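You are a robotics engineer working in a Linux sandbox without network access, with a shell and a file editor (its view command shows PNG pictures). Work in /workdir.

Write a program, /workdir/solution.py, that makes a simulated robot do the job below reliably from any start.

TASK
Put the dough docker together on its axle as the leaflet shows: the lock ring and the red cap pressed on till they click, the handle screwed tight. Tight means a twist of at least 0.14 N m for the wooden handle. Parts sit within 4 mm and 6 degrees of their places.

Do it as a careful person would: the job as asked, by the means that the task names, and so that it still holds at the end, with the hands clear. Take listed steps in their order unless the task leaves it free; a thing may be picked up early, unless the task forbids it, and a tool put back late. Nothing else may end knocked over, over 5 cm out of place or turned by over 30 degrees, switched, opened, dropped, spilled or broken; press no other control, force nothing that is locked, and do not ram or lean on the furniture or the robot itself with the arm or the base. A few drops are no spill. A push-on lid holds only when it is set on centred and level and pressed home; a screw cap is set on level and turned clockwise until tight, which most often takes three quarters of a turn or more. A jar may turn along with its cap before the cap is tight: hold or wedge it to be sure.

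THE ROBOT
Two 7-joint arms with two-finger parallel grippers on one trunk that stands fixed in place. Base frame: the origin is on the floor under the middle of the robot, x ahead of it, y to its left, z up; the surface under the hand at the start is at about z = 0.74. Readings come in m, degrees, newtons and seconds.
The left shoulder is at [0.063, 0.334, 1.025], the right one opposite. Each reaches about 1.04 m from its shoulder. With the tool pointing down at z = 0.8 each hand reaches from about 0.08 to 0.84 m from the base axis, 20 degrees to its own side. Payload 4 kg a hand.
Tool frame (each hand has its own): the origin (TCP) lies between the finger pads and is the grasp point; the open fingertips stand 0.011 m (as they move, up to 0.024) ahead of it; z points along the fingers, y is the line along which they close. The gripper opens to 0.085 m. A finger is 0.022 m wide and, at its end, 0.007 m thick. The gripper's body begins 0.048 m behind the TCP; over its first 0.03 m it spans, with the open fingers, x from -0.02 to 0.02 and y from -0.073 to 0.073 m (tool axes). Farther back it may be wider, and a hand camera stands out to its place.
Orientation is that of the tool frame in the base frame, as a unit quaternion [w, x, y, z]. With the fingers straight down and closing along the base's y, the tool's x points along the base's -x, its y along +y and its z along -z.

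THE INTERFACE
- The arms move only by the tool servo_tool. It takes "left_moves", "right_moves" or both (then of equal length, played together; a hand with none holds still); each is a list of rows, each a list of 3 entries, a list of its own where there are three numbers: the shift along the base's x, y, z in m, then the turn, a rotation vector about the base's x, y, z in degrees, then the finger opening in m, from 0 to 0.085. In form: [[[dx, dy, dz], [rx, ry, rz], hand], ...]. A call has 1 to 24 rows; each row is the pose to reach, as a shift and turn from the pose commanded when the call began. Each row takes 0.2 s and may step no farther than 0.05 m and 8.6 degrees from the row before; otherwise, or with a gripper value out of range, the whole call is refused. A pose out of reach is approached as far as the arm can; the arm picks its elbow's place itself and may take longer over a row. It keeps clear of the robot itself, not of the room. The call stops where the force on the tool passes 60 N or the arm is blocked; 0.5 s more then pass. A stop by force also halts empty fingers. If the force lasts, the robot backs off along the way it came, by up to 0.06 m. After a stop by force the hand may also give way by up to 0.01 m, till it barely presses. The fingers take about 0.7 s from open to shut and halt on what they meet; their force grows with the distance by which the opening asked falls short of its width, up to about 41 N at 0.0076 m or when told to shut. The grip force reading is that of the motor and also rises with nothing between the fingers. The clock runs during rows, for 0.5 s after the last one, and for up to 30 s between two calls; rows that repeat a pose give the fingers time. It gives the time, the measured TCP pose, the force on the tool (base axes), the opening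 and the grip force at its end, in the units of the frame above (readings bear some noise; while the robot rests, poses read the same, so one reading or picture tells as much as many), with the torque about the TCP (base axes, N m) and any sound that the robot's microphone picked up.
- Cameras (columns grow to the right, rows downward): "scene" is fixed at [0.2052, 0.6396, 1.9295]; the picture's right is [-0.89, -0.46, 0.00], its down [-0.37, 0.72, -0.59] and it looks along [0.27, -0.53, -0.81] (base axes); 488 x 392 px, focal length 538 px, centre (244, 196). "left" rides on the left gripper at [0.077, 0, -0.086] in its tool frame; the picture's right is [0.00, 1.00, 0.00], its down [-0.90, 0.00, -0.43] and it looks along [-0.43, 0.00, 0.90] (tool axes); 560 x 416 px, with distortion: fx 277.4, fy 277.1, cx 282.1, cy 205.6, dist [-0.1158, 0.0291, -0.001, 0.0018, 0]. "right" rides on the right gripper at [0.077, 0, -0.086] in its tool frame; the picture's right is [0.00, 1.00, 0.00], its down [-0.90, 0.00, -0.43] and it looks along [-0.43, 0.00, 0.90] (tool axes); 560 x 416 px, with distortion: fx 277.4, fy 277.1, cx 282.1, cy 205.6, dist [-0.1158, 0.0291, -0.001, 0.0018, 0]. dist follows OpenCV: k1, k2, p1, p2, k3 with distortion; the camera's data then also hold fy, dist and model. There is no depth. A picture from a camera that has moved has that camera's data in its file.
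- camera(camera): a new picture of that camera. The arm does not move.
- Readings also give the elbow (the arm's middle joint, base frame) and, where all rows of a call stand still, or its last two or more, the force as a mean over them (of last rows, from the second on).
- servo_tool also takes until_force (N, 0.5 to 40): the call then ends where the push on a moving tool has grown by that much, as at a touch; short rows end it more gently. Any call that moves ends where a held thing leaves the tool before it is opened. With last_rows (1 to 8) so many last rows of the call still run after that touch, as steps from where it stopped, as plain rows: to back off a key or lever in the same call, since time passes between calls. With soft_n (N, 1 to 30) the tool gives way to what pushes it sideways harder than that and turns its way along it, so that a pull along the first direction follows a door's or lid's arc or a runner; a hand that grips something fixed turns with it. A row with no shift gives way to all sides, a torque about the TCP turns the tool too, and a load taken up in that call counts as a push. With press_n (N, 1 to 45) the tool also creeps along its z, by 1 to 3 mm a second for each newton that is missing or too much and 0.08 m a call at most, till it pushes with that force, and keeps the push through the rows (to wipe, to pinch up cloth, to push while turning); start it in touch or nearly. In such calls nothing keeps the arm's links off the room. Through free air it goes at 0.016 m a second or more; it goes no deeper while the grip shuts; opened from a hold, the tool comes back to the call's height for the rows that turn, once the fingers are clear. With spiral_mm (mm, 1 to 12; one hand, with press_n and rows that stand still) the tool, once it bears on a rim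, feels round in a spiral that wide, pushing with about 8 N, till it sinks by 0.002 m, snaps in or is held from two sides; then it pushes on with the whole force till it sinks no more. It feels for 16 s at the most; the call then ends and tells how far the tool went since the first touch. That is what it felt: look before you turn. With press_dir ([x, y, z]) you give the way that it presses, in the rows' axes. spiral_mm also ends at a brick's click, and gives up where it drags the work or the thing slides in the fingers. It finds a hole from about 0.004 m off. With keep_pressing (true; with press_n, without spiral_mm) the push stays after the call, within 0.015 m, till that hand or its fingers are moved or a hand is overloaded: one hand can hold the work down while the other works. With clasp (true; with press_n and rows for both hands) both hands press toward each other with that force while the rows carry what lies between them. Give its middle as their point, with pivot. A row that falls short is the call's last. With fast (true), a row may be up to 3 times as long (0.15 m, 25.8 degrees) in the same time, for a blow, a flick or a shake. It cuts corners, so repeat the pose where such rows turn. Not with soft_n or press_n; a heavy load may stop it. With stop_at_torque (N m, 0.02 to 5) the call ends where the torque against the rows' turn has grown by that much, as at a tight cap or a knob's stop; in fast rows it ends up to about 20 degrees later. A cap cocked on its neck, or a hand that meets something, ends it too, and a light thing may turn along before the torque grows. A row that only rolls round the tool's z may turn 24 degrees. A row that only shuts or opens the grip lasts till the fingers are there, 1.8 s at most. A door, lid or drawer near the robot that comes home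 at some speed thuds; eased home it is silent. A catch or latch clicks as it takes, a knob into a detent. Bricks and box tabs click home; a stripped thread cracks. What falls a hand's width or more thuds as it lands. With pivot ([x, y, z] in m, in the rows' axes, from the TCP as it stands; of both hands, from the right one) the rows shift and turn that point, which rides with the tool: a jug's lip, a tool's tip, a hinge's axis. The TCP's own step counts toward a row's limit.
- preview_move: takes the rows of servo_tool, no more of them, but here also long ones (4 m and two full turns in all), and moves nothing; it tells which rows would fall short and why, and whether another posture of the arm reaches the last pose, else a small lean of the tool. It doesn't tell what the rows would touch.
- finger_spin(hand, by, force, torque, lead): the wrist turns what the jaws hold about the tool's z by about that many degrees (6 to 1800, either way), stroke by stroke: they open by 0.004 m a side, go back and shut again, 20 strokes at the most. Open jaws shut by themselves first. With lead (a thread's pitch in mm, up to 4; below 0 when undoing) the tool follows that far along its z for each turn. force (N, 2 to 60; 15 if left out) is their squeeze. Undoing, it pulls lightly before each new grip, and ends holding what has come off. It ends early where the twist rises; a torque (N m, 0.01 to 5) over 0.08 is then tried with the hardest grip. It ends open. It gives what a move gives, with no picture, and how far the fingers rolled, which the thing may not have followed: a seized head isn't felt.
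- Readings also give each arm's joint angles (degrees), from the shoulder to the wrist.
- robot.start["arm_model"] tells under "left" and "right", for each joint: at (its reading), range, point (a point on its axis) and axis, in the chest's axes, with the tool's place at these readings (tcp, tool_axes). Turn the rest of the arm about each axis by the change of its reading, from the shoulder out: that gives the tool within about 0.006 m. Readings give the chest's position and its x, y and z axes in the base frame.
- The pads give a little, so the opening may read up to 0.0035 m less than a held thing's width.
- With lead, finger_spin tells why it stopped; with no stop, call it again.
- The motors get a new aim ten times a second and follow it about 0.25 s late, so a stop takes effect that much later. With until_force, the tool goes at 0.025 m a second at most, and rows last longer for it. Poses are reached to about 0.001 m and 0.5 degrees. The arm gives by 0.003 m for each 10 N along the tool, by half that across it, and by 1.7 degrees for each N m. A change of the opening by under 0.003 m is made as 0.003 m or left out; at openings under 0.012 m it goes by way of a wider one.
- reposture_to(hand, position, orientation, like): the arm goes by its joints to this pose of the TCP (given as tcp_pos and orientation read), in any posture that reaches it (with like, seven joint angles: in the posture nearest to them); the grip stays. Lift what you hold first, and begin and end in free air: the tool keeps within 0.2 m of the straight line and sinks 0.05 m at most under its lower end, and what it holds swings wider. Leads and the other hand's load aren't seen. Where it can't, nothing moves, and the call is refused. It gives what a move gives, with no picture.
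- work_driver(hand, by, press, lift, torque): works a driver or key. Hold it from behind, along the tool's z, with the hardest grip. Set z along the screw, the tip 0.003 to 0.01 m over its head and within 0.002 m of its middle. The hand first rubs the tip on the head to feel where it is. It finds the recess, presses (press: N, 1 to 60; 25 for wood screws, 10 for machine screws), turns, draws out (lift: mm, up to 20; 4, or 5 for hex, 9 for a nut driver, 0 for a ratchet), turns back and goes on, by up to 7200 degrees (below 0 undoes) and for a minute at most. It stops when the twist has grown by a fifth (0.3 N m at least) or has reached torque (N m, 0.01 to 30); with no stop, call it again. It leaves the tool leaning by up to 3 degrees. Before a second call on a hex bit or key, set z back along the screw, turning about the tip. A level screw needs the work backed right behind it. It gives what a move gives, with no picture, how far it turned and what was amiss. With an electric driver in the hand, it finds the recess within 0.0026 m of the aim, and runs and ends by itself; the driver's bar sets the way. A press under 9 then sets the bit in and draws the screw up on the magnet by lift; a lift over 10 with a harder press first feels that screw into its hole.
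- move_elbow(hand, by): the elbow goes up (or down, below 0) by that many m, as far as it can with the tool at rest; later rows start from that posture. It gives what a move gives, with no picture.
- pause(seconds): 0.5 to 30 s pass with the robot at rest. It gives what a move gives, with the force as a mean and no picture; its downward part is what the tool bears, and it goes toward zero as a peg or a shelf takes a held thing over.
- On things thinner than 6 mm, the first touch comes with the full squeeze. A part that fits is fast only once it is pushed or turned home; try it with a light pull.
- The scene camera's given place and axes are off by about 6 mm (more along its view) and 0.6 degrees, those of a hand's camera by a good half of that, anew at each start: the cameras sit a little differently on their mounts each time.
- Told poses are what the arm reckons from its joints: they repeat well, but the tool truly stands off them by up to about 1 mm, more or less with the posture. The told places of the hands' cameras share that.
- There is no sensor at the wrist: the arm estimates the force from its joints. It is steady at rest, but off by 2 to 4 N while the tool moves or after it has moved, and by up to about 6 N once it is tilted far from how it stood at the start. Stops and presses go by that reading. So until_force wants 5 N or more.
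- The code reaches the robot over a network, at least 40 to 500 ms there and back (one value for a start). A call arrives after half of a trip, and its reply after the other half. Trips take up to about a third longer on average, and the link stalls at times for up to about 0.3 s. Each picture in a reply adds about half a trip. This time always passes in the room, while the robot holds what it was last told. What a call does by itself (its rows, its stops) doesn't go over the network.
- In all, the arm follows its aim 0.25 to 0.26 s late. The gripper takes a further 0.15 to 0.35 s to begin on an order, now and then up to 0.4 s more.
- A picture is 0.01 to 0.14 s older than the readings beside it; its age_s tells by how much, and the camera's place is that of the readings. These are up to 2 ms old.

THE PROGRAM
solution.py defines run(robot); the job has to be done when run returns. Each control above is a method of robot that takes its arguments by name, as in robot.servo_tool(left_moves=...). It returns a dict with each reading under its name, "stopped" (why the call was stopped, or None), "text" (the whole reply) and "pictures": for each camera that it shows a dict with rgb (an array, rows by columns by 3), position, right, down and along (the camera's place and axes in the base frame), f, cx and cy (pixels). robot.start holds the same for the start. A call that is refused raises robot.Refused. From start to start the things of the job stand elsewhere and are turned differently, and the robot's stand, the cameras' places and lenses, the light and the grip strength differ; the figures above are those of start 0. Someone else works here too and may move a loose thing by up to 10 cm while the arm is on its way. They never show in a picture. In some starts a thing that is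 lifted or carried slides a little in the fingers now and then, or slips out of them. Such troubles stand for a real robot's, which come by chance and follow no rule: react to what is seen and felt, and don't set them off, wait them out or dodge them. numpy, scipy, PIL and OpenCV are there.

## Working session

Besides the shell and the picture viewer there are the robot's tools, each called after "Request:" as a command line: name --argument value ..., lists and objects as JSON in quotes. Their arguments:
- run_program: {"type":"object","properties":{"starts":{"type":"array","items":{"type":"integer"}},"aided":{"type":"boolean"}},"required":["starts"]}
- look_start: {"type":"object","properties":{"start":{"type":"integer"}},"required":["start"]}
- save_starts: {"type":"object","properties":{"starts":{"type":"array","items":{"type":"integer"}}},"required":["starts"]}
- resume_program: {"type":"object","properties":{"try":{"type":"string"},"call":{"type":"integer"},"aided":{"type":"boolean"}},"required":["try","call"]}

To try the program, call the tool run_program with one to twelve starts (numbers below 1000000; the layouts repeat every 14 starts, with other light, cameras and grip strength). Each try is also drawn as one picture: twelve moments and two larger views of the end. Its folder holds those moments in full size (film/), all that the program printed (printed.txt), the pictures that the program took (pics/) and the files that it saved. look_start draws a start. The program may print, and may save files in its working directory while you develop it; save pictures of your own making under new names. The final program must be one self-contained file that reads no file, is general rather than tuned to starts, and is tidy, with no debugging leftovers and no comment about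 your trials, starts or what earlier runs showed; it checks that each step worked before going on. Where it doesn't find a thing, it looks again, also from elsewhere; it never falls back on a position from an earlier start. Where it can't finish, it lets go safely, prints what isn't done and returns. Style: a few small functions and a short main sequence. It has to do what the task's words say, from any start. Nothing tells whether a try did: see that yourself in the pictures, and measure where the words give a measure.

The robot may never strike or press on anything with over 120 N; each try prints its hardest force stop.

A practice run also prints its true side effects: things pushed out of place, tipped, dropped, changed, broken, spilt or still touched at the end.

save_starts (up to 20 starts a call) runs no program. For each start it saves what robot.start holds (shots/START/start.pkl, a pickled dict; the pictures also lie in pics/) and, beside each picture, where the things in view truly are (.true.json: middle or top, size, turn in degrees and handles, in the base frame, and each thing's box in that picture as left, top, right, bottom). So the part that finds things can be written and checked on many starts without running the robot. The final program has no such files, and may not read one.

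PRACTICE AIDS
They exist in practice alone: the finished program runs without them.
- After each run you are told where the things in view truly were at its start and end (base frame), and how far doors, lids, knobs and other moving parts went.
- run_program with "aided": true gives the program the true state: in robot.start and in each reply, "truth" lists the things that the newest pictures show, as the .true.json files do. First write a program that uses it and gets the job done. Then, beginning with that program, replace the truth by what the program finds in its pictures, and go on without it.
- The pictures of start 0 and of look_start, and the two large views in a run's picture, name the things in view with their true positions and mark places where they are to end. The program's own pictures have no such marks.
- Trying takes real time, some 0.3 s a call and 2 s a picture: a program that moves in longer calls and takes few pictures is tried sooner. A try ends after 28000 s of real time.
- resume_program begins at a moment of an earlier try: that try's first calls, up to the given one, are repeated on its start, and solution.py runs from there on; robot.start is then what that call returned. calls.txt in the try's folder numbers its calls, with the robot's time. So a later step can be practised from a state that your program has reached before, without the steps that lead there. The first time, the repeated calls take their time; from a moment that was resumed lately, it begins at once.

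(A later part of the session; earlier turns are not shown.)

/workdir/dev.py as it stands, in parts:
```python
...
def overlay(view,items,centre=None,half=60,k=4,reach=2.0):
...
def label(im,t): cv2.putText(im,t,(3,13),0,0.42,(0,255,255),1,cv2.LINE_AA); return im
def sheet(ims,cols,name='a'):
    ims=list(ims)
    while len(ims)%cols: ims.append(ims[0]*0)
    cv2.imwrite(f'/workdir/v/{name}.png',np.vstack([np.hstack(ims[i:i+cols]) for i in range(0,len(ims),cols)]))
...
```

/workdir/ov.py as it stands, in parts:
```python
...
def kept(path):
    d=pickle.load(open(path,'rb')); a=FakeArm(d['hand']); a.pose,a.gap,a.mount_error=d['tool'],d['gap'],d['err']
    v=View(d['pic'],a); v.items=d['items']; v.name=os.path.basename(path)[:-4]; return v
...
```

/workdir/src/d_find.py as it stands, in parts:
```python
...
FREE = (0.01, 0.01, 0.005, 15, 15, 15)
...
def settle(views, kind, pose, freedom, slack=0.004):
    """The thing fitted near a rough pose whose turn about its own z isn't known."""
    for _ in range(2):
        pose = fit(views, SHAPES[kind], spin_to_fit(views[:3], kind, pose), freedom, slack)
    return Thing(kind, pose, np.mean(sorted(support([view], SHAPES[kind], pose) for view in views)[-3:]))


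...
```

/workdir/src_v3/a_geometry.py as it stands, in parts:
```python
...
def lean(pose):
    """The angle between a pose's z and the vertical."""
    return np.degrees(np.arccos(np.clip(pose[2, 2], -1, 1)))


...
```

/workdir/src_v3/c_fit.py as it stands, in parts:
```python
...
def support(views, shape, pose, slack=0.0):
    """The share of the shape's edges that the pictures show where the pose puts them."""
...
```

```bash
cd /workdir && cat src/h_mount.py src/i_main.py; cat build.py hooks.py x0.py x8.py
```

```text
# ---------------------------------------------------------------- mounting

SQUARE_HOLED = ('wheel', 'spacer', 'lock ring')
ON_AXLE = (0.0003, 0.0003, 0.003, 0.02, 0.02, 10)
LOWEST_Z = 0.895  # any lower, and the axle would meet the palm of a hand that holds a ring
# Where a part is offered, try by try: ahead of and beside the measured place (mm).
OFFERS = ((0, 0), (-1, 0), (1, 0), (-0.5, 0.9), (-0.5, -0.9), (0.5, 0.9), (0.5, -0.9), (-2, 0), (2, 0))
HARDEST_PRESS = 52  # N
TIGHT = 0.35  # N m; the 0.14 that is asked, and room for the reading's error


def entry(kind):
    """The height at which a part begins to go on."""
    return STUD_Z if kind == 'cap' else POST_Z if kind in SQUARE_HOLED else TIP_Z


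def over_axle(place, grasp):
    """The tool pose that holds a part over the axle, with its square in line."""
    at = poised(grasp.kind, place.axle)
    tool = holding_upright(grasp.arm, grasp.in_hand, at, 0)
    askew = wrap(bearing(place.axle[:, 0]) - bearing((tool @ grasp.in_hand)[:, 0]), 90)
    return holding_upright(grasp.arm, grasp.in_hand, at, askew if grasp.kind in SQUARE_HOLED else 0)


def see_held(view, grasp, pose, play):
    """The held part's pose as the picture shows it; its height may differ from the given one by about `play`."""
    view.unmask()  # the fingers hide nothing of what lies between them
    if grasp.kind in SQUARE_HOLED:
        return settle([view], grasp.kind, pose, (0.003, 0.003, play, 0.02, 0.02, 10), 0.003).pose
    for _ in range(2):
        pose = fit([view], grasp.shape, pose, (0.003, 0.003, play, 0.02, 0.02, 0.02))
    return pose


def sag(view, grasp):
    """How much lower the held part seems than where it was gripped."""
    return (grasp.pose - see_held(view, grasp, grasp.pose, play=0.003))[2, 3]


def see_target(place, view, kind, seat):
    """The pose of what a part goes onto: the handle, the top of the core, or the axle's tip."""
    shape = SHAPES['handle' if kind == 'cap' else 'tip']
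    if kind in SQUARE_HOLED:
        bare = (POST_Z - seat) / MM  # the foot of a long bare length is hidden
        shape = Shape('dark', (square(16), None, -bare if bare < 25 else -10, 0))
        view.hide(column(place.axle, circle(0.007), POST_Z, TIP_Z))
    expected = frame(place.axle[:3, :3], (*place.axle[:2, 3], entry(kind) - shape.points[:, 2].max()))
    guesses = [nudged(expected, (x, y, 0), yaw * UP) for x, y in itertools.product((0, -0.003, 0.003), repeat=2)
               for yaw in ((0,) if shape is SHAPES['tip'] else range(0, 90, 15))]
    guesses.sort(key=lambda pose: -support([view], shape, pose, 0.002))
    pose = max((fit([view], shape, guess, LEVEL) for guess in [expected] + guesses[:4]),
               key=lambda pose: support([view], shape, pose))
    log('sight', pose[:2, 3].round(4), ((pose - expected)[:2, 3] * 1000).round(1), round(wrap(turn_between(expected, pose)[2], 90), 1), round(support([view], shape, pose), 2))  #D
    if support([view], shape, pose) < 0.4:
        raise Setback('the top of the axle is not to be seen')
    return pose


def sight(place, grasp, seat):
    """Holds a part just short of the axle, and measures it and what it goes onto in one picture."""
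    arm, tool = grasp.arm, over_axle(place, grasp)
    place.go(arm, nudged(tool, -(grasp.shape.radius + 0.024) * heading(attitude(tool)[0])))
    view = arm.look()
    slid = sag(view, grasp) - grasp.seems_lower if grasp.kind in FASTENINGS else 0
    held = see_held(view, grasp, nudged(grasp.pose, -slid * UP) if slid > 0.002 else grasp.pose, play=1e-5)
    log('held', grasp.kind, f'ref {grasp.seems_lower * 1000:.1f} slid {slid * 1000:.1f}', (turn(-attitude(tool)[0] * UP) @ (held - grasp.pose)[:3, 3] * 1000).round(1), round(wrap(turn_between(grasp.pose, held)[2], 90), 1), round(support([view], grasp.shape, held), 2), off_truth(grasp.kind, held))  #D
    grasp.in_hand = np.linalg.inv(arm.pose) @ held
    view.mask_hand()
    view.hide(carry(held, grasp.shape.points))
    keep(view, 'sight', [(grasp.kind, held)], axle=place.axle, seat=seat)  #D
    place.axle = see_target(place, view, grasp.kind, seat)


def thread(place, grasp, seat):
    """Lowers a held part till it is past the point where it could catch; False if the fingers lost it."""
    arm, top, enough = grasp.arm, entry(grasp.kind), 0.003 if grasp.kind in FASTENINGS else 0.006
    if grasp.kind in FASTENINGS:  # these go on by so little that a slide in the fingers has to be known
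        grasp.seems_lower = sag(arm.look(), grasp)
        keep(View(DEV['last']['pictures'][arm.name], arm), 'grip', [(grasp.kind, grasp.pose)])  #D
    for offer in OFFERS:
        sight(place, grasp, seat)
        above = over_axle(place, grasp)
        above = nudged(above, turn(attitude(above)[0] * UP) @ (*offer, 0) * MM)
        if arm.move(above) and arm.lower(grasp.bottom - top - 0.005):
            arm.lower(0.009 + enough, step=0.002)
        say(arm, f'  offer {offer} depth {(top - grasp.bottom) * 1000:.1f} off {((grasp.pose - place.axle)[:2, 3] * 1000).round(1)}')  #D
        if grasp.lost or grasp.bottom < top - enough:
            return not grasp.lost
        if grasp.kind == 'handle':  # should its thread have caught, it would lift the axle
            arm.follow(around(place, nudged(arm.aim, 0.002 * UP), 20))
        arm.rise(above[2, 3] - arm.aim[2, 3])
    raise Setback(f'the {grasp.kind} would not go on')


def around(place, tool, degrees):
    """Poses that lead a tool round the axle; clockwise it also bears down a little, as a thread wants."""
    axis, shares = place.axle[:3, 3], np.linspace(0, degrees, 2 + int(abs(degrees) / 6))[1:]
    return [upright(axis + 0.008 * by / 360 * UP, by) @ frame(at=-axis) @ tool for by in shares]


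def let_go(place, grasp, seat):
    """Lowers a threaded part as far as the hand can, and lets it slide to its seat."""
    arm = grasp.arm
    if not grasp.lost:
        arm.lower(max(0, grasp.bottom - (seat if grasp.kind == 'core' else max(seat, LOWEST_Z))))
        say(arm, f'  low {grasp.bottom:.4f}')  #D
        if grasp.kind == 'handle':  # its thread is started, so that it stands
            arm.follow(around(place, nudged(arm.aim, -0.003 * UP), -45), stop_at_torque=TIGHT)
            say(arm, f'  started {grasp.bottom:.4f}')  #D
    arm.held = None
    arm.grip(grasp.width + 0.014)


def find_on_axle(place, arm, kind, seat):
    """The part as it is seen on the axle, at its seat or hanging above it; None if it isn't seen."""
    outward, top, shape = bearing(place.axle[:3, 3] - arm.shoulder), entry(kind), SHAPES[kind]
    at, views = np.r_[place.axle[:2, 3], max(TIP_Z, seat + shape.height) + 0.025], []
    for azimuth in outward + np.array([0, 35, -35]):
        place.go(arm, frame(tool_axes(azimuth, 35), at - 0.085 * heading(azimuth)))
        views.append(arm.look())
        if kind in SQUARE_HOLED:
            views[-1].hide(column(place.axle, square(0.017), seat + shape.height, TIP_Z))
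        found = [settle(views, kind, upright((*at[:2], z + shape.height / 2)), ON_AXLE, 0.003)
                 for z in np.arange(seat, top + 0.006, 0.01)]
        thing = max(found, key=lambda thing: thing.quality * (thing.bottom > seat - 0.006)
                    + 0.1 * (abs(thing.bottom - seat) < 0.008))
        log('inspect', kind, round((thing.bottom - seat) * 1000, 1), round(thing.quality, 2), ((thing.pose - place.axle)[:2, 3] * 1000).round(1), 'others', [(round((t.bottom - seat) * 1000), round(float(t.quality), 2)) for t in found if abs(t.bottom - thing.bottom) > 0.004 and t.quality > 0.3], off_truth(kind, thing.pose))  #D
        keep(views[-1], 'after', [(kind, thing.pose)])  #D
        if thing.quality > 0.45 and thing.bottom > seat - 0.006 and apart(thing.pose, place.axle) < 0.01:
            return thing
    return None


def mount(place, kind, seat):
    """Fetches a part, puts it on the axle, and looks whether it has come down to its seat."""
    grasp = fetch(place, kind)
    for arm in place.arms:
        arm.clicked = False
    threaded = thread(place, grasp, seat)
    let_go(place, grasp, seat)
    seated = Thing(kind, upright((*place.axle[:2, 3], seat + grasp.shape.height / 2), bearing(grasp.pose[:, 0])))
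    place.stack.append(seated)
    seen = insist(place, find_on_axle, grasp.arm, kind, seat)
    place.stack.pop()
    if seen is None:
        insist(place, Workplace.look_everywhere)
        if not (threaded and place.lacks(kind)):
            raise Setback(f'the {kind} fell beside the axle')
    elif seen.bottom > seat + 0.009:
        seen.examined = True
        place.loose.append(seen)
        raise Setback(f'the {kind} hangs above its seat')
    place.stack.append(seated)
    if kind in TALL:
        place.axle = seated.pose


def press(place, kind):
    """Presses the topmost part down with the fingertips, till it clicks."""
    if any(arm.clicked for arm in place.arms):
        return
    top = np.r_[place.axle[:2, 3], place.stack[-1].top]
    arm, (opening, spot) = place.nearest_arm(top), (0.025, -0.010) if kind == 'lock ring' else (0.0, -0.002)
    tilted = [tool_axes(bearing(top - arm.shoulder), tilt) for tilt in range(8, 30, 3)]
    tools = [frame(axes, top - axes @ (spot, 0, fingertip(opening)) + 0.03 * UP) for axes in tilted]
    above, arm.opening = next(filter(arm.reaches, tools), tools[-1]), opening
    place.go(arm, above)
    arm.lower(0.03)
    say(arm, f'  touch {(arm.pose[2, 3] - above[2, 3] + 0.03) * 1000:.1f}')  #D
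    for _ in range(20):
        if not arm.clicked and arm.force[2] < HARDEST_PRESS and arm.pose[2, 3] > above[2, 3] - 0.036:
            arm.rise(-0.004)
            say(arm, f'  press {(arm.pose[2, 3] - above[2, 3] + 0.03) * 1000:.1f}')  #D
    arm.move(above)
    if not arm.clicked:
        raise Setback(f'the {kind} did not click')


def screw(place, kind):
    """Turns the handle clockwise, a quarter turn a stroke, till it is tight."""
    arm, handle = place.nearest_arm(place.axle[:3, 3]), place.stack[-1]
    seen = find_on_axle(place, arm, kind, handle.bottom) or handle
    place.axle, outward = seen.pose, bearing(place.axle[:3, 3] - arm.shoulder)
    axes = tool_axes(outward + 45, BEST_TILT)
    start = frame(axes, carry(seen.pose, 0.01 * UP) - axes @ (0, 0, fingertip(WIDTHS[kind]) - 0.01))
    stroke = [start] + around(place, start, -90)
    arm.opening = 0.046
    place.go(arm, around(place, start, wrap(bearing(seen.pose[:, 0]) - outward, 90) - 45)[-1])
    for _ in range(45):
        if turn_between(arm.aim, stroke[-1])[2] > -10:
            arm.follow(stroke[::-1])
        arm.grip(WIDTHS[kind] - 0.003)  # a light grip slips before the thread could strip
        width = arm.gap
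        if not arm.follow([pose for pose in stroke if turn_between(arm.aim, pose)[2] < -1], stop_at_torque=0.3):
            arm.follow(around(place, arm.aim, -4))
        loaded, prised = arm.moment[2], arm.gap > width + 0.0005
        arm.grip(0.046)
        log('twist', round(loaded - arm.moment[2], 2), width, prised, round(arm.twist, 1))  #D
        if prised and loaded - arm.moment[2] > TIGHT:
            handle.pose = place.axle = upright(handle.pose[:3, 3], attitude(arm.pose)[0])
            return
    raise Setback('the handle does not get tight')


# ---------------------------------------------------------------- the job

FASTENINGS = {'lock ring': press, 'handle': screw, 'cap': press}


def insist(place, action, *arguments):
    """Does one piece of the job, with a new try after each setback."""
    for attempt in range(10):
        try:
            if attempt:
                recover(place, thorough=attempt % 2 == 0)
            return action(place, *arguments)
        except (Setback, place.robot.Refused) as setback:
            log('SETBACK')  #D
            print(f'Setback: {setback}.')
    raise GiveUp('of too many setbacks')


def withdraw(place):
    for _ in range(3):
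        with contextlib.suppress(Setback, place.robot.Refused):
            return draw_back(place)


def run(robot):
    robot = Counting(robot)  #D
    place, to_do = Workplace(robot), list(STEPS)
    try:
        insist(place, Workplace.begin)
        insist(place, clear_the_axle)
        for kind, seat in STEPS:
            checkpoint(place, f's{len(place.stack)}')  #D
            insist(place, mount, kind, seat)
            if kind in FASTENINGS:
                checkpoint(place, f'f{len(place.stack)}')  #D
                insist(place, FASTENINGS[kind], kind)
            to_do.pop(0)
        print('The docker is put together.')
    except GiveUp as reason:
        print(f'Not done, because {reason}. Still to be fitted: {", ".join(kind for kind, _ in to_do)}.')
    withdraw(place)
    summary()  #D
import glob,sys,pickle,base64,re
# build.py final | build.py exp.py [checkpoint.pkl]
src=''.join(open(f).read() for f in sorted(glob.glob('/workdir/src/*.py')))
if sys.argv[1]=='final':
    src=''.join(l for l in src.splitlines(True) if not l.rstrip().endswith('#D'))
    src=src.rstrip()+'\n'
else:
    src+='\n'+open('hooks.py').read()
    if len(sys.argv)>2:
        b=open(sys.argv[2],'rb').read(); print('resume at call',pickle.loads(b)['calls'])
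        src+=f'import base64\nSTATE=pickle.loads(base64.b64decode({base64.b64encode(b)!r}))\n'
    src+=open(sys.argv[1]).read()
compile(src,'solution.py','exec'); open('solution.py','w').write(src); print(len(src.splitlines()),'lines')
# ---- dev hooks
import pickle, time
np.set_printoptions(precision=4, suppress=True, linewidth=250)
DEV = dict(n=0, calls=0, last=None, truth={})
def log(*a): print(f"[{DEV['calls']}]", *a)
def say(arm, t=''):
    r = arm.reply; n = arm.name
    extra = {k: v for k, v in r.items() if not k.startswith(('left', 'right', 'chest', 'stopped')) and k not in ('t', 'text', 'truth', 'pictures', 'arm_model')}
    log(t, n[0], 't', r['t'], 'z %.4f' % arm.pose[2, 3], 'err', ((arm.pose - arm.aim)[:3, 3] * 1000).round(1), 'att', np.round(attitude(arm.pose)), 'F', r[n + '_force'], 'M', r[n + '_moment'], 'Mz %.2f' % (arm.pose[:3, 2] @ r[n + '_moment']), 'gap', arm.gap, 'q', np.round(r[n + '_joint angles']).astype(int).tolist(), (r['stopped'] or '')[:70], extra or '')
def keep(view, tag, items=(), **more):
    DEV['n'] += 1
    pickle.dump(dict(pic=view.lens, tool=view.tool, gap=view.gap, err=view.arm.mount_error, hand=view.arm.name, items=items, clear=np.packbits(view.clear), truth=(DEV['last'] or {}).get('truth'), **more), open(f"{DEV['calls']:04d}_{tag}.pkl", 'wb'))
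class Counting:
    def __init__(s, robot): s.r = robot
    def __getattr__(s, k):
        f = getattr(s.r, k)
        if k in ('start', 'Refused'): return f
        def call(**kw):
            DEV['calls'] += 1; DEV['last'] = r = f(**kw)
            if 'fall short' in r.get('text', '') : log('preview:', r['text'][:160].replace('\n', ' '))
            if k == 'servo_tool':
                odd = [l for l in r['text'].split('\n') if not l.startswith(('t:', 'left_', 'right_', 'chest', 'stopped', 'heard')) and 'joints allow' not in l and l.strip()]
                if odd: log('TEXT', str(odd)[:260])
            return r
        return call
def truth(*names):
    for t in (DEV['last'] or {}).get('truth', []):
        if t['name'] in names or (not names and t['centre'][2] > 0.82): log('   truth', t['name'], t['centre'], t['yaw'], t['tilt'], t['foot_top_z'])
def checkpoint(place, name, **more):
    st = dict(board=place.board, axle=place.axle, loose=[(t.kind, t.pose, t.quality) for t in place.loose], stack=[(t.kind, t.pose, t.quality) for t in place.stack], arms=[(a.aim, a.opening, a.held and dict(a.held.__dict__, arm=None, shape=None), a.mount_error) for a in place.arms], calls=DEV['calls'], name=name, **more)
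    pickle.dump(st, open(f'cp_{name}.pkl', 'wb')); log('checkpoint', name)
def restore(place, st):
    place.board, place.axle = st['board'], st['axle']; place.bench = bench_relief(place.board); DEV['calls'] = st['calls']
    place.loose, place.stack = [[Thing(*t) for t in st[k]] for k in ('loose', 'stack')]
    for a, v in zip(place.arms, st['arms']):
        a.aim, a.opening, held, a.mount_error = v
        if held: a.held = Grasp.__new__(Grasp); a.held.__dict__.update(held, arm=a, shape=SHAPES[held['kind']])
    return st
TNAMES={'collar':'brass collar','core':'square core','wheel':'spiked wheel','spacer':'spacer ring','lock ring':'lock ring','handle':'wooden handle','cap':'handle cap'}
def off_truth(kind, pose):
    ts = [t for t in (DEV['last'] or {}).get('truth', []) if t['name'] == TNAMES[kind]]
    if not ts: return ''
    t = min(ts, key=lambda t: np.linalg.norm(pose[:3, 3] - t['centre']))
    return f"| est-true {((pose[:3, 3] - t['centre']) * 1000).round(1)} tilt {t['tilt']} z {t['foot_top_z']}"
T0 = time.time()
def summary(): print(f"real {time.time() - T0:.0f} s")


def run(robot):
    place = Workplace(Counting(robot)); insist(place, Workplace.begin)
    real = place.look_around
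    for kind, n in (('cap', 2), ('lock ring', 2), ('core', 1), ('collar', 1), ('spacer', 1), ('wheel', 1)):
        try:
            thing = [t for t in place.known(kind) if t.level][0]
            thing.examined = True
            for i in range(n):
                def plan(place, thing):
                    relief = place.relief(thing); places, grown = free_places(place.board, relief, thing.pose[:3, 3]), relief.grown(0.008)
                    def lie(g):
                        if i == 0:
                            g.true = g.in_hand.copy()
                        return g.width == WIDTHS[kind] and attitude(g.tool)[1] > 40
                    for g in itertools.islice(grasps(place.arms, thing, relief, lie), 300):
                        for at in places:
                            for sw in (0, 45, -45, 90, -90, 135, -135):
                                axes = tool_axes(bearing(at - g.arm.shoulder) + sw, attitude(g.tool)[1] - 90)
                                tool = frame(axes, at - axes @ g.in_hand[:3, 3])
                                if i == 1 and lean(tool @ g.in_hand) < 150: continue
                                tool = nudged(tool, (BOARD_Z - carry(tool @ g.in_hand, g.shape.points)[:, 2].min()) * UP)
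                                f, b = hand_points(g.width, g.width + 0.02)
                                if g.arm.reaches(tool) and grown.headroom(carry(tool, f)) > 0 and grown.headroom(carry(tool, b)) > 0.01 and grown.headroom(carry(tool @ g.in_hand, g.shape.points)) > -0.001 and allows(place, g.arm, g.opening, g.tool, tool):
                                    g.goal = tool
                                    return g
                g = plan(place, thing)
                if g is None: log('no plan', kind); break
                g = pick(place, thing, g, plan); arm = g.arm
                place.go(arm, nudged(g.goal, 0.018 * UP)); arm.lower(0.012); arm.lower(0.006, step=0.002)
                thing, arm.held = Thing(kind, g.pose), None
                thing.examined = True
                arm.grip(g.width + 0.02); place.loose.append(thing)
                arm.follow(arm.climb(arm.aim, arm.aim[2, 3] + 0.06))
                log('scrambled', kind, thing.pose[:3, 3], round(lean(thing.pose)), off_truth(kind, thing.pose))
            kept_ = list(place.loose); looks = place.look_from
            def look_from(arm, tools):
                vs = looks(arm, tools)
                for j, v in enumerate(vs): keep(v, f'odd{j}', [(kind, thing.pose)])
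                return vs
            place.look_from = look_from; place.lose(thing); place.look_around(thing.pose[:3, 3], NEEDED); place.loose = kept_; place.look_from = looks
        except (Setback, robot.Refused) as e:
            log('setback', e); recover(place, False)
    checkpoint(place, 'odd')
    withdraw(place)
    place.loose = []; place.look_everywhere(); withdraw(place)
    log('END')
```

```bash
cd /workdir && cat dev.py ov.py t16.py t6.py; grep -h "scrambled\|no plan\|found\|gone" runs/023_start41/printed.txt runs/023_start31/printed.txt | cut -c1-420; ls runs/023_start41/*.pkl runs/023_start31/*.pkl | xargs -n1 basename | tr '\n' ' '; nproc
```

```text
import glob,pickle,json,os,sys,time
import numpy as np
SRC=''.join(open(f).read() for f in sorted(glob.glob('/workdir/src/*.py')))
exec(compile(SRC,'SRC','exec'))
np.set_printoptions(precision=4,suppress=True,linewidth=200)
class FakeArm:
    def __init__(s,name): s.name=name; s.mount_error=np.eye(4)
def load(path,arm):
    d=pickle.load(open(path,'rb')); q=d['q']
    arm.pose=frame(Rotation.from_quat([q[1],q[2],q[3],q[0]]).as_matrix(),d['p']); arm.gap=d['gap']
    v=View(d['pic'],arm); v.truth=d.get('truth'); v.name=os.path.basename(path)[:-4]; return v
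NAMES={'brass collar':'collar','square core':'core','spiked wheel':'wheel','spacer ring':'spacer','lock ring':'lock ring','wooden handle':'handle','handle cap':'cap','docker axle':'axle'}
def true_things(start):
    T={}
    for s in (start%14,start%14+14):
      for f in glob.glob(f'/workdir/shots/{s}/pics/*.true.json'):
        for t in json.load(open(f))['things']:
            if t['name'] in NAMES: T[(NAMES[t['name']],tuple(t['centre']))]=t
    if not any(k[0]=='axle' for k in T):
        c,y={10:([0.682,0.091,0.856],-87),12:([0.677,-0.153,0.856],-99)}[start%14]; T[('axle',tuple(c))]=dict(centre=c,yaw=y,tilt=0)
    return [(k[0],t) for k,t in T.items()]
def true_pose(kind,t):
    if kind=='handle' and t['tilt']>80: return frame(turn(t['yaw']*UP)@turn([0,90,0]),t['centre'])
    return upright(t['centre'],t['yaw'])
def overlay(view,items,centre=None,half=60,k=4,reach=2.0):
    c=view.project(items[0][1][:3,3] if centre is None else centre); o=np.rint(c-half).astype(int)
    M=np.array([[k,0,-k*o[0]],[0,k,-k*o[1]]],float)
    im=cv2.warpAffine(view.lens['rgb'][...,::-1].copy(),M,(2*half*k,2*half*k),flags=cv2.INTER_CUBIC)
    m=cv2.warpAffine(view.clear,M,(2*half*k,2*half*k)); cs,_=cv2.findContours(m,cv2.RETR_LIST,cv2.CHAIN_APPROX_NONE); cv2.drawContours(im,cs,-1,(255,128,0),1)
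    for shape,pose in items:
        P,cr,off,cl=match_edges(view,shape,pose,reach)
        for p,f,w in zip(view.project(P),off,cl):
            good=w*np.exp(-(f/1.3)**2)>0.4
            cv2.circle(im,tuple(np.rint((p-o)*k*4).astype(int)),4,(0,255,0) if good else (255,0,255),-1,cv2.LINE_AA,2)
    return im
def label(im,t): cv2.putText(im,t,(3,13),0,0.42,(0,255,255),1,cv2.LINE_AA); return im
def sheet(ims,cols,name='a'):
    ims=list(ims)
    while len(ims)%cols: ims.append(ims[0]*0)
    cv2.imwrite(f'/workdir/v/{name}.png',np.vstack([np.hstack(ims[i:i+cols]) for i in range(0,len(ims),cols)]))
DATA=sorted(glob.glob('/workdir/runs/00[679]_start*'),key=lambda d:int(d.split('start')[1]))
MOUNT=frame(Rotation.from_matrix(np.array([[0,1,0],[-0.9036,0,-0.4283],[-0.4283,0,0.9036]]).T).as_matrix(),(0.077,0,-0.086))
def run_views(d,gap=0.085):
    """the pictures that a run took, as views"""
    arms={n:FakeArm(n) for n in ('left','right')}; out=[]
    for f in sorted(glob.glob(d+'/pics/*.png')):
        n,hand=os.path.basename(f)[:-4].split('_')
        if hand=='scene' or int(n)==0: continue
        p=json.load(open(f[:-4]+'.json')); p['rgb']=cv2.imread(f)[...,::-1].copy(); a=arms[hand]
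        cam=frame(Rotation.from_matrix(np.transpose([p['right'],p['down'],p['along']])).as_matrix(),p['position'])
        a.pose,a.gap=cam@np.linalg.inv(MOUNT),gap
        v=View(p,a); v.name=n+hand[0]; out.append(v)
    return out
log=keep=say=off_truth=lambda *a,**k:None
# ov.py dir out cols half k names... : overlays of kept views
from dev import *
def kept(path):
    d=pickle.load(open(path,'rb')); a=FakeArm(d['hand']); a.pose,a.gap,a.mount_error=d['tool'],d['gap'],d['err']
    v=View(d['pic'],a); v.items=d['items']; v.name=os.path.basename(path)[:-4]; return v
if __name__=='__main__':
    dr,out,cols,half,k=sys.argv[1:6]; ims=[]
    for pat in sys.argv[6:]:
        for f in sorted(glob.glob(f'{dr}/*{pat}*.pkl')):
            v=kept(f); items=[(SHAPES[k_],p) for k_,p in v.items]
            c=np.mean([p[:3,3] for _,p in items],0) if items else v.pose[:3,3]+0.1*v.pose[:3,2]
            ims.append(label(overlay(v,items,c,int(half),int(k)),v.name+' '+' '.join('%.2f'%support([v],s,p) for s,p in items)))
    sheet(ims,int(cols),out)
from ov import *
kind,tag=sys.argv[1:3]; ims=[]
for f in sorted(glob.glob(f'runs/{sys.argv[3]}/*{tag}.pkl')):
    v=kept(f)
    if v.items[0][0]!=kind: continue
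    s,p=SHAPES[kind],v.items[0][1]
    ims.append(label(overlay(v,[(s,p)],None,int(sys.argv[4]),int(sys.argv[5])),f[5:22]+' %.2f'%support([v],s,p)))
sheet(ims[:10],5)
from dev import *
from multiprocessing import Pool
cal=pickle.load(open('cal.pkl','rb'))
def one(d):
    cv2.setNumThreads(1)
    st=int(d.split('start')[1]); T=true_things(st); ax=[t for k,t in T if k=='axle'][0]
    arms={h:FakeArm(h) for h in('left','right')}
    for h in arms: arms[h].mount_error=cal[d][h]
    V=[load(f'{d}/sv_{h}{i}.pkl',arms[h]) for h in arms for i in range(5)]
    t0=time.time(); B=find_board(V,[]); t1=time.time()
    o=f"{st}: board err {(B[:2,3]-ax['centre'][:2])*1000} yaw {bearing(B[:,0])-ax['yaw']-90:.1f} {t1-t0:.1f}s "
    th=search(V,B,NEEDED); o+=f'{time.time()-t1:.1f}s minq '
    used=set(); q=[]; bad=''
    for k,t in T:
        if k=='axle': continue
        c=[(np.linalg.norm(x.pose[:3,3]-t['centre']),i) for i,x in enumerate(th) if x.kind==k]
        if not c or min(c)[0]>0.02: bad+=f"\n   MISS {k} {t['centre']} {t['tilt']}"; continue
        e,i=min(c); used.add(i); q.append(th[i].quality); tl=t['tilt']%180
        ye=wrap(bearing(th[i].pose[:,0])-t['yaw'],90) if k not in('collar','cap','handle') and tl==0 else wrap(bearing(th[i].pose[:,2])-t['yaw']) if k=='handle' else 0
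        if e>0.0022 or abs(lean(th[i].pose)-tl)>4 or th[i].quality<0.7 or abs(ye)>4: bad+=f"\n   {k} err {(th[i].pose[:3,3]-t['centre'])*1000} lean {lean(th[i].pose):.0f}/{tl} yaw {ye:.0f} q {th[i].quality:.2f}"
    for i,x in enumerate(th):
        if i not in used: bad+=f'\n   EXTRA {x.kind} {x.pose[:3,3]} {lean(x.pose):.0f} q {x.quality:.2f}'
    return o+f'{min(q):.2f}'+bad,(B,[(x.kind,x.pose,x.quality) for x in th])
if __name__=='__main__':
    np.set_printoptions(precision=3)
    with Pool(os.cpu_count()) as p: R=p.map(one,DATA)
    for r in R: print(r[0])
    pickle.dump({d:r[1] for d,r in zip(DATA,R)},open('found.pkl','wb'))
[26] found [('lock ring', [0.68, 0.289, 0.757], 0, np.float64(0.94)), ('wheel', [0.712, 0.075, 0.757], 0, np.float64(0.93)), ('wheel', [0.625, -0.04, 0.757], 0, np.float64(0.93)), ('spacer', [0.639, -0.273, 0.757], 0, np.float64(0.92)), ('wheel', [0.571, 0.093, 0.757], 0, np.float64(0.92)), ('wheel', [0.739, 0.183, 0.757], 0, np.float64(0.91)), ('spacer', [0.631, -0.456, 0.757], 0, np.float64(0.91)), ('cap', [0.553, 
[39] scrambled cap [ 0.4934 -0.2068  0.7628] 90 | est-true [-0.6  0.2 -0.2] tilt 90 z [0.747, 0.778]
[51] scrambled cap [ 0.4931 -0.2068  0.7607] 180 | est-true [0.1 0.2 0.7] tilt 180 z [0.752, 0.769]
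[60] found [('collar', [0.486, -0.109, 0.756], 0, np.float64(0.86)), ('cap', [0.493, -0.207, 0.766], 1, np.float64(0.74)), ('core', [0.605, -0.182, 0.805], 0, np.float64(0.72))]
[75] scrambled lock ring [0.6434 0.2179 0.7713] 90 | est-true [ 0.4 -0.1 -0.7] tilt 90 z [0.748, 0.795]
[75] no plan lock ring
[82] found [('wheel', [0.739, 0.183, 0.757], 0, np.float64(0.96)), ('wheel', [0.57, 0.094, 0.757], 0, np.float64(0.83)), ('wheel', [0.596, 0.302, 0.754], 20, np.float64(0.79)), ('lock ring', [0.644, 0.218, 0.771], 90, np.float64(0.59))]
[97] scrambled core [ 0.5428 -0.2817  0.7688] 90 | est-true [ 0.8 -0.7  4.8] tilt 94 z [0.745, 0.783]
[106] found [('spacer', [0.639, -0.273, 0.757], 0, np.float64(0.74)), ('cap', [0.493, -0.207, 0.762], 7, np.float64(0.72)), ('core', [0.542, -0.281, 0.768], 90, np.float64(0.57))]
[106] no plan collar
[114] found [('collar', [0.486, -0.109, 0.756], 0, np.float64(0.84)), ('collar', [0.466, -0.047, 0.756], 0, np.float64(0.79)), ('cap', [0.493, -0.206, 0.767], 3, np.float64(0.68))]
[144] found [('spacer', [0.519, 0.017, 0.757], 0, np.float64(0.77))]
[162] scrambled wheel [0.4936 0.1431 0.7797] 90 | est-true [ 0.6  0.1 -0.3] tilt 90 z [0.752, 0.808]
[169] found [('wheel', [0.57, 0.093, 0.757], 0, np.float64(0.88)), ('spacer', [0.52, 0.017, 0.757], 0, np.float64(0.79))]
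[196] found [('wheel', [0.712, 0.075, 0.757], 0, np.float64(0.93)), ('wheel', [0.57, 0.093, 0.757], 0, np.float64(0.92)), ('wheel', [0.739, 0.183, 0.757], 0, np.float64(0.92)), ('spacer', [0.631, -0.456, 0.757], 0, np.float64(0.92)), ('spacer', [0.639, -0.273, 0.757], 0, np.float64(0.91)), ('collar', [0.485, -0.109, 0.756], 0, np.float64(0.91)), ('core', [0.543, -0.28, 0.768], 90, np.float64(0.9)), ('spacer', [0.708,
[26] found [('wheel', [0.726, 0.223, 0.757], 0, np.float64(0.96)), ('collar', [0.646, -0.231, 0.756], 0, np.float64(0.95)), ('collar', [0.571, -0.241, 0.756], 0, np.float64(0.95)), ('cap', [0.602, 0.073, 0.761], 0, np.float64(0.95)), ('wheel', [0.653, 0.142, 0.757], 0, np.float64(0.95)), ('lock ring', [0.592, 0.414, 0.757], 0, np.float64(0.94)), ('wheel', [0.731, 0.338, 0.757], 0, np.float64(0.94)), ('wheel', [0.588,
[41] scrambled cap [0.5312 0.1235 0.763 ] 90 | est-true [ 0.2  0.5 -0. ] tilt 90 z [0.748, 0.778]
[53] scrambled cap [0.5309 0.1234 0.7608] 180 | est-true [-0.1 -0.6  0.8] tilt 180 z [0.752, 0.769]
[60] found [('wheel', [0.653, 0.142, 0.757], 0, np.float64(0.93)), ('cap', [0.532, 0.122, 0.761], 0, np.float64(0.87))]
[73] scrambled lock ring [0.5917 0.4097 0.7714] 90 | est-true [-8.3 -1.3 -0.6] tilt 90 z [0.75, 0.793]
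[73] no plan lock ring
[80] found [('wheel', [0.684, 0.479, 0.754], 21, np.float64(0.85)), ('wheel', [0.588, 0.291, 0.757], 0, np.float64(0.82)), ('lock ring', [0.6, 0.41, 0.771], 91, np.float64(0.57))]
[94] scrambled core [ 0.5523 -0.0252  0.7674] 90 | est-true [ 0.3 -0.2  3.4] tilt 94 z [0.745, 0.783]
[103] found [('core', [0.551, -0.026, 0.768], 90, np.float64(0.5))]
[103] no plan collar
[111] found [('collar', [0.571, -0.241, 0.756], 0, np.float64(0.92)), ('collar', [0.646, -0.231, 0.756], 0, np.float64(0.85)), ('spacer', [0.733, -0.255, 0.757], 0, np.float64(0.73)), ('lock ring', [0.531, -0.148, 0.751], 79, np.float64(0.58)), ('spacer', [0.746, -0.121, 0.753], 144, np.float64(0.46))]
[128] scrambled spacer [0.5449 0.2016 0.7676] 90 | est-true [-1.1  0.6 -0.4] tilt 90 z [0.746, 0.79]
[136] found [('wheel', [0.653, 0.142, 0.757], 0, np.float64(0.98)), ('wheel', [0.587, 0.29, 0.757], 0, np.float64(0.87)), ('spacer', [0.546, 0.2, 0.768], 88, np.float64(0.75)), ('cap', [0.532, 0.121, 0.761], 0, np.float64(0.75))]
[151] scrambled wheel [0.6196 0.2114 0.7794] 90 | est-true [ 0.6 -0.6  0.4] tilt 90 z [0.745, 0.814]
[158] found [('wheel', [0.726, 0.223, 0.757], 0, np.float64(0.95)), ('cap', [0.531, 0.121, 0.761], 0, np.float64(0.86)), ('wheel', [0.587, 0.29, 0.757], 0, np.float64(0.85)), ('spacer', [0.546, 0.2, 0.768], 89, np.float64(0.76))]
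[158] gone lock ring [0.592 0.41  0.771] [np.float64(0.34), np.float64(0.32)]
[185] found [('wheel', [0.726, 0.223, 0.757], 0, np.float64(0.95)), ('collar', [0.571, -0.241, 0.756], 0, np.float64(0.95)), ('collar', [0.646, -0.231, 0.756], 0, np.float64(0.95)), ('wheel', [0.731, 0.337, 0.757], 0, np.float64(0.94)), ('cap', [0.531, 0.123, 0.761], 0, np.float64(0.93)), ('spacer', [0.733, -0.255, 0.757], 0, np.float64(0.88)), ('spacer', [0.818, -0.219, 0.757], 0, np.float64(0.87)), ('wheel', [0.588
0031_hover.pkl 0044_hover.pkl 0060_odd0.pkl 0060_odd1.pkl 0060_odd2.pkl 0063_hover.pkl 0080_odd0.pkl 0080_odd1.pkl 0080_odd2.pkl 0083_hover.pkl 0103_odd0.pkl 0103_odd1.pkl 0103_odd2.pkl 0111_odd0.pkl 0111_odd1.pkl 0111_odd2.pkl 0114_hover.pkl 0136_odd0.pkl 0136_odd1.pkl 0136_odd2.pkl 0141_hover.pkl 0158_odd0.pkl 0158_odd1.pkl 0158_odd2.pkl cp_odd.pkl 0029_hover.pkl 0042_hover.pkl 0060_odd0.pkl 0060_odd1.pkl 0060_odd2.pkl 0065_hover.pkl 0082_odd0.pkl 0082_odd1.pkl 0082_odd2.pkl 0087_hover.pkl 0106_odd0.pkl 0106_odd1.pkl 0106_odd2.pkl 0114_odd0.pkl 0114_odd1.pkl 0114_odd2.pkl 0120_hover.pkl 0150_hover.pkl 0169_odd0.pkl 0169_odd1.pkl 0169_odd2.pkl cp_odd.pkl 2
```

```bash
cd /workdir && cat > raw.py <<'EOF'
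# raw.py out cols half k files... : plain crops of kept views around the item
from ov import *
out,cols,half,k=sys.argv[1:5]; ims=[]
for f in sys.argv[5:]:
    v=kept(f); ims.append(label(overlay(v,[],v.items[0][1][:3,3],int(half),int(k)),f[5:].replace('_start','s')[:-4]))
sheet(ims,int(cols),out)
EOF
python3 raw.py a 6 26 5 runs/023_start41/0060_odd?.pkl runs/023_start31/0060_odd?.pkl runs/023_start41/00{29,42}_hover.pkl runs/023_start31/00{31,44}_hover.pkl
```

```text
(no output)
```

View /workdir/v/a.png

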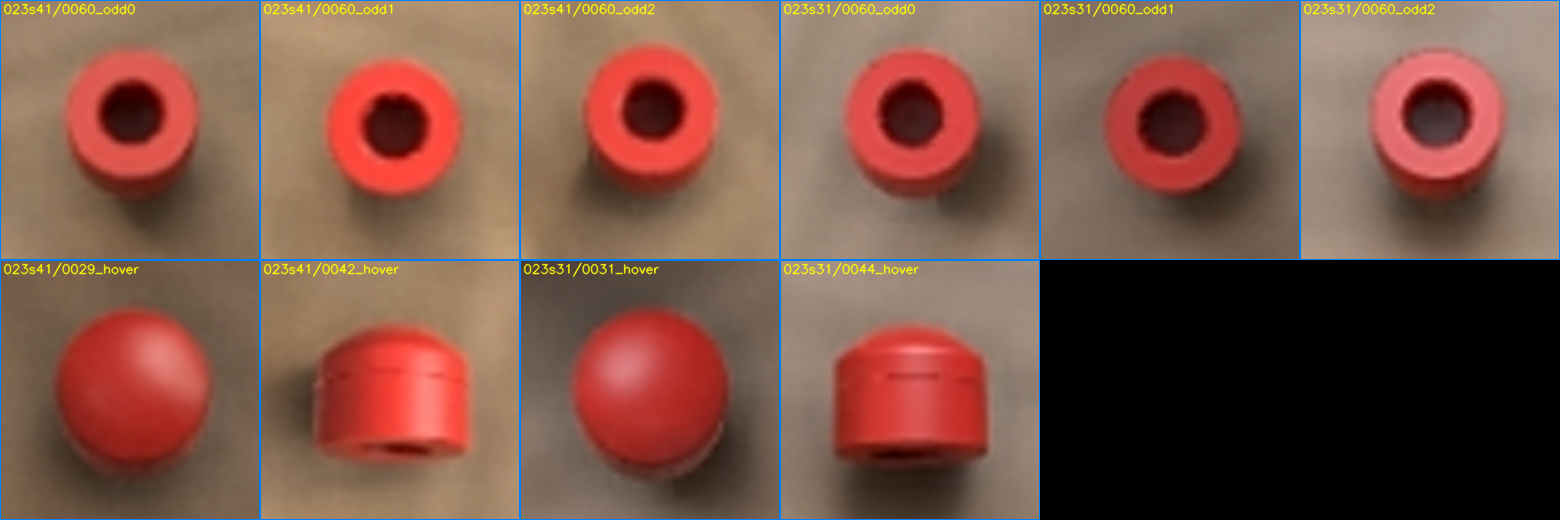

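```bash
cd /workdir && cat > t17.py <<'EOF'
from ov import *
ims=[]
for f in ['023_start41/0169','023_start31/0158','023_start41/0082','023_start31/0080','023_start41/0106','023_start31/0103']:
    V=[kept(f'runs/{f}_odd{i}.pkl') for i in range(3)]
    k,p=V[0].items[0]
    t=settle(V,k,p,FREE)
    print(f,k,((t.pose-p)[:3,3]*1000).round(1),lean(t.pose).round(1),round(t.quality,2))
    for v in V: ims.append(label(cv2.resize(overlay(v,[(t.shape,t.pose)],None,65 if k!='core' else 104,2),(260,260)),f[4:]+' %.2f'%support([v],t.shape,t.pose)))
sheet(ims,6)
EOF
python3 t17.py
```

```text
023_start41/0169 wheel [ 0.9 -0.8  0.7] 90.0 0.2
023_start31/0158 wheel [ 0.6 -0.6 -0.5] 90.0 0.22
023_start41/0082 lock ring [1.1 0.2 0.8] 90.2 0.74
023_start31/0080 lock ring [ 8.6  0.4 -0.6] 89.4 0.72
023_start41/0106 core [-0.1  0.6 -4.2] 94.9 0.72
023_start31/0103 core [-0.4  0.7 -5. ] 94.5 0.73
```

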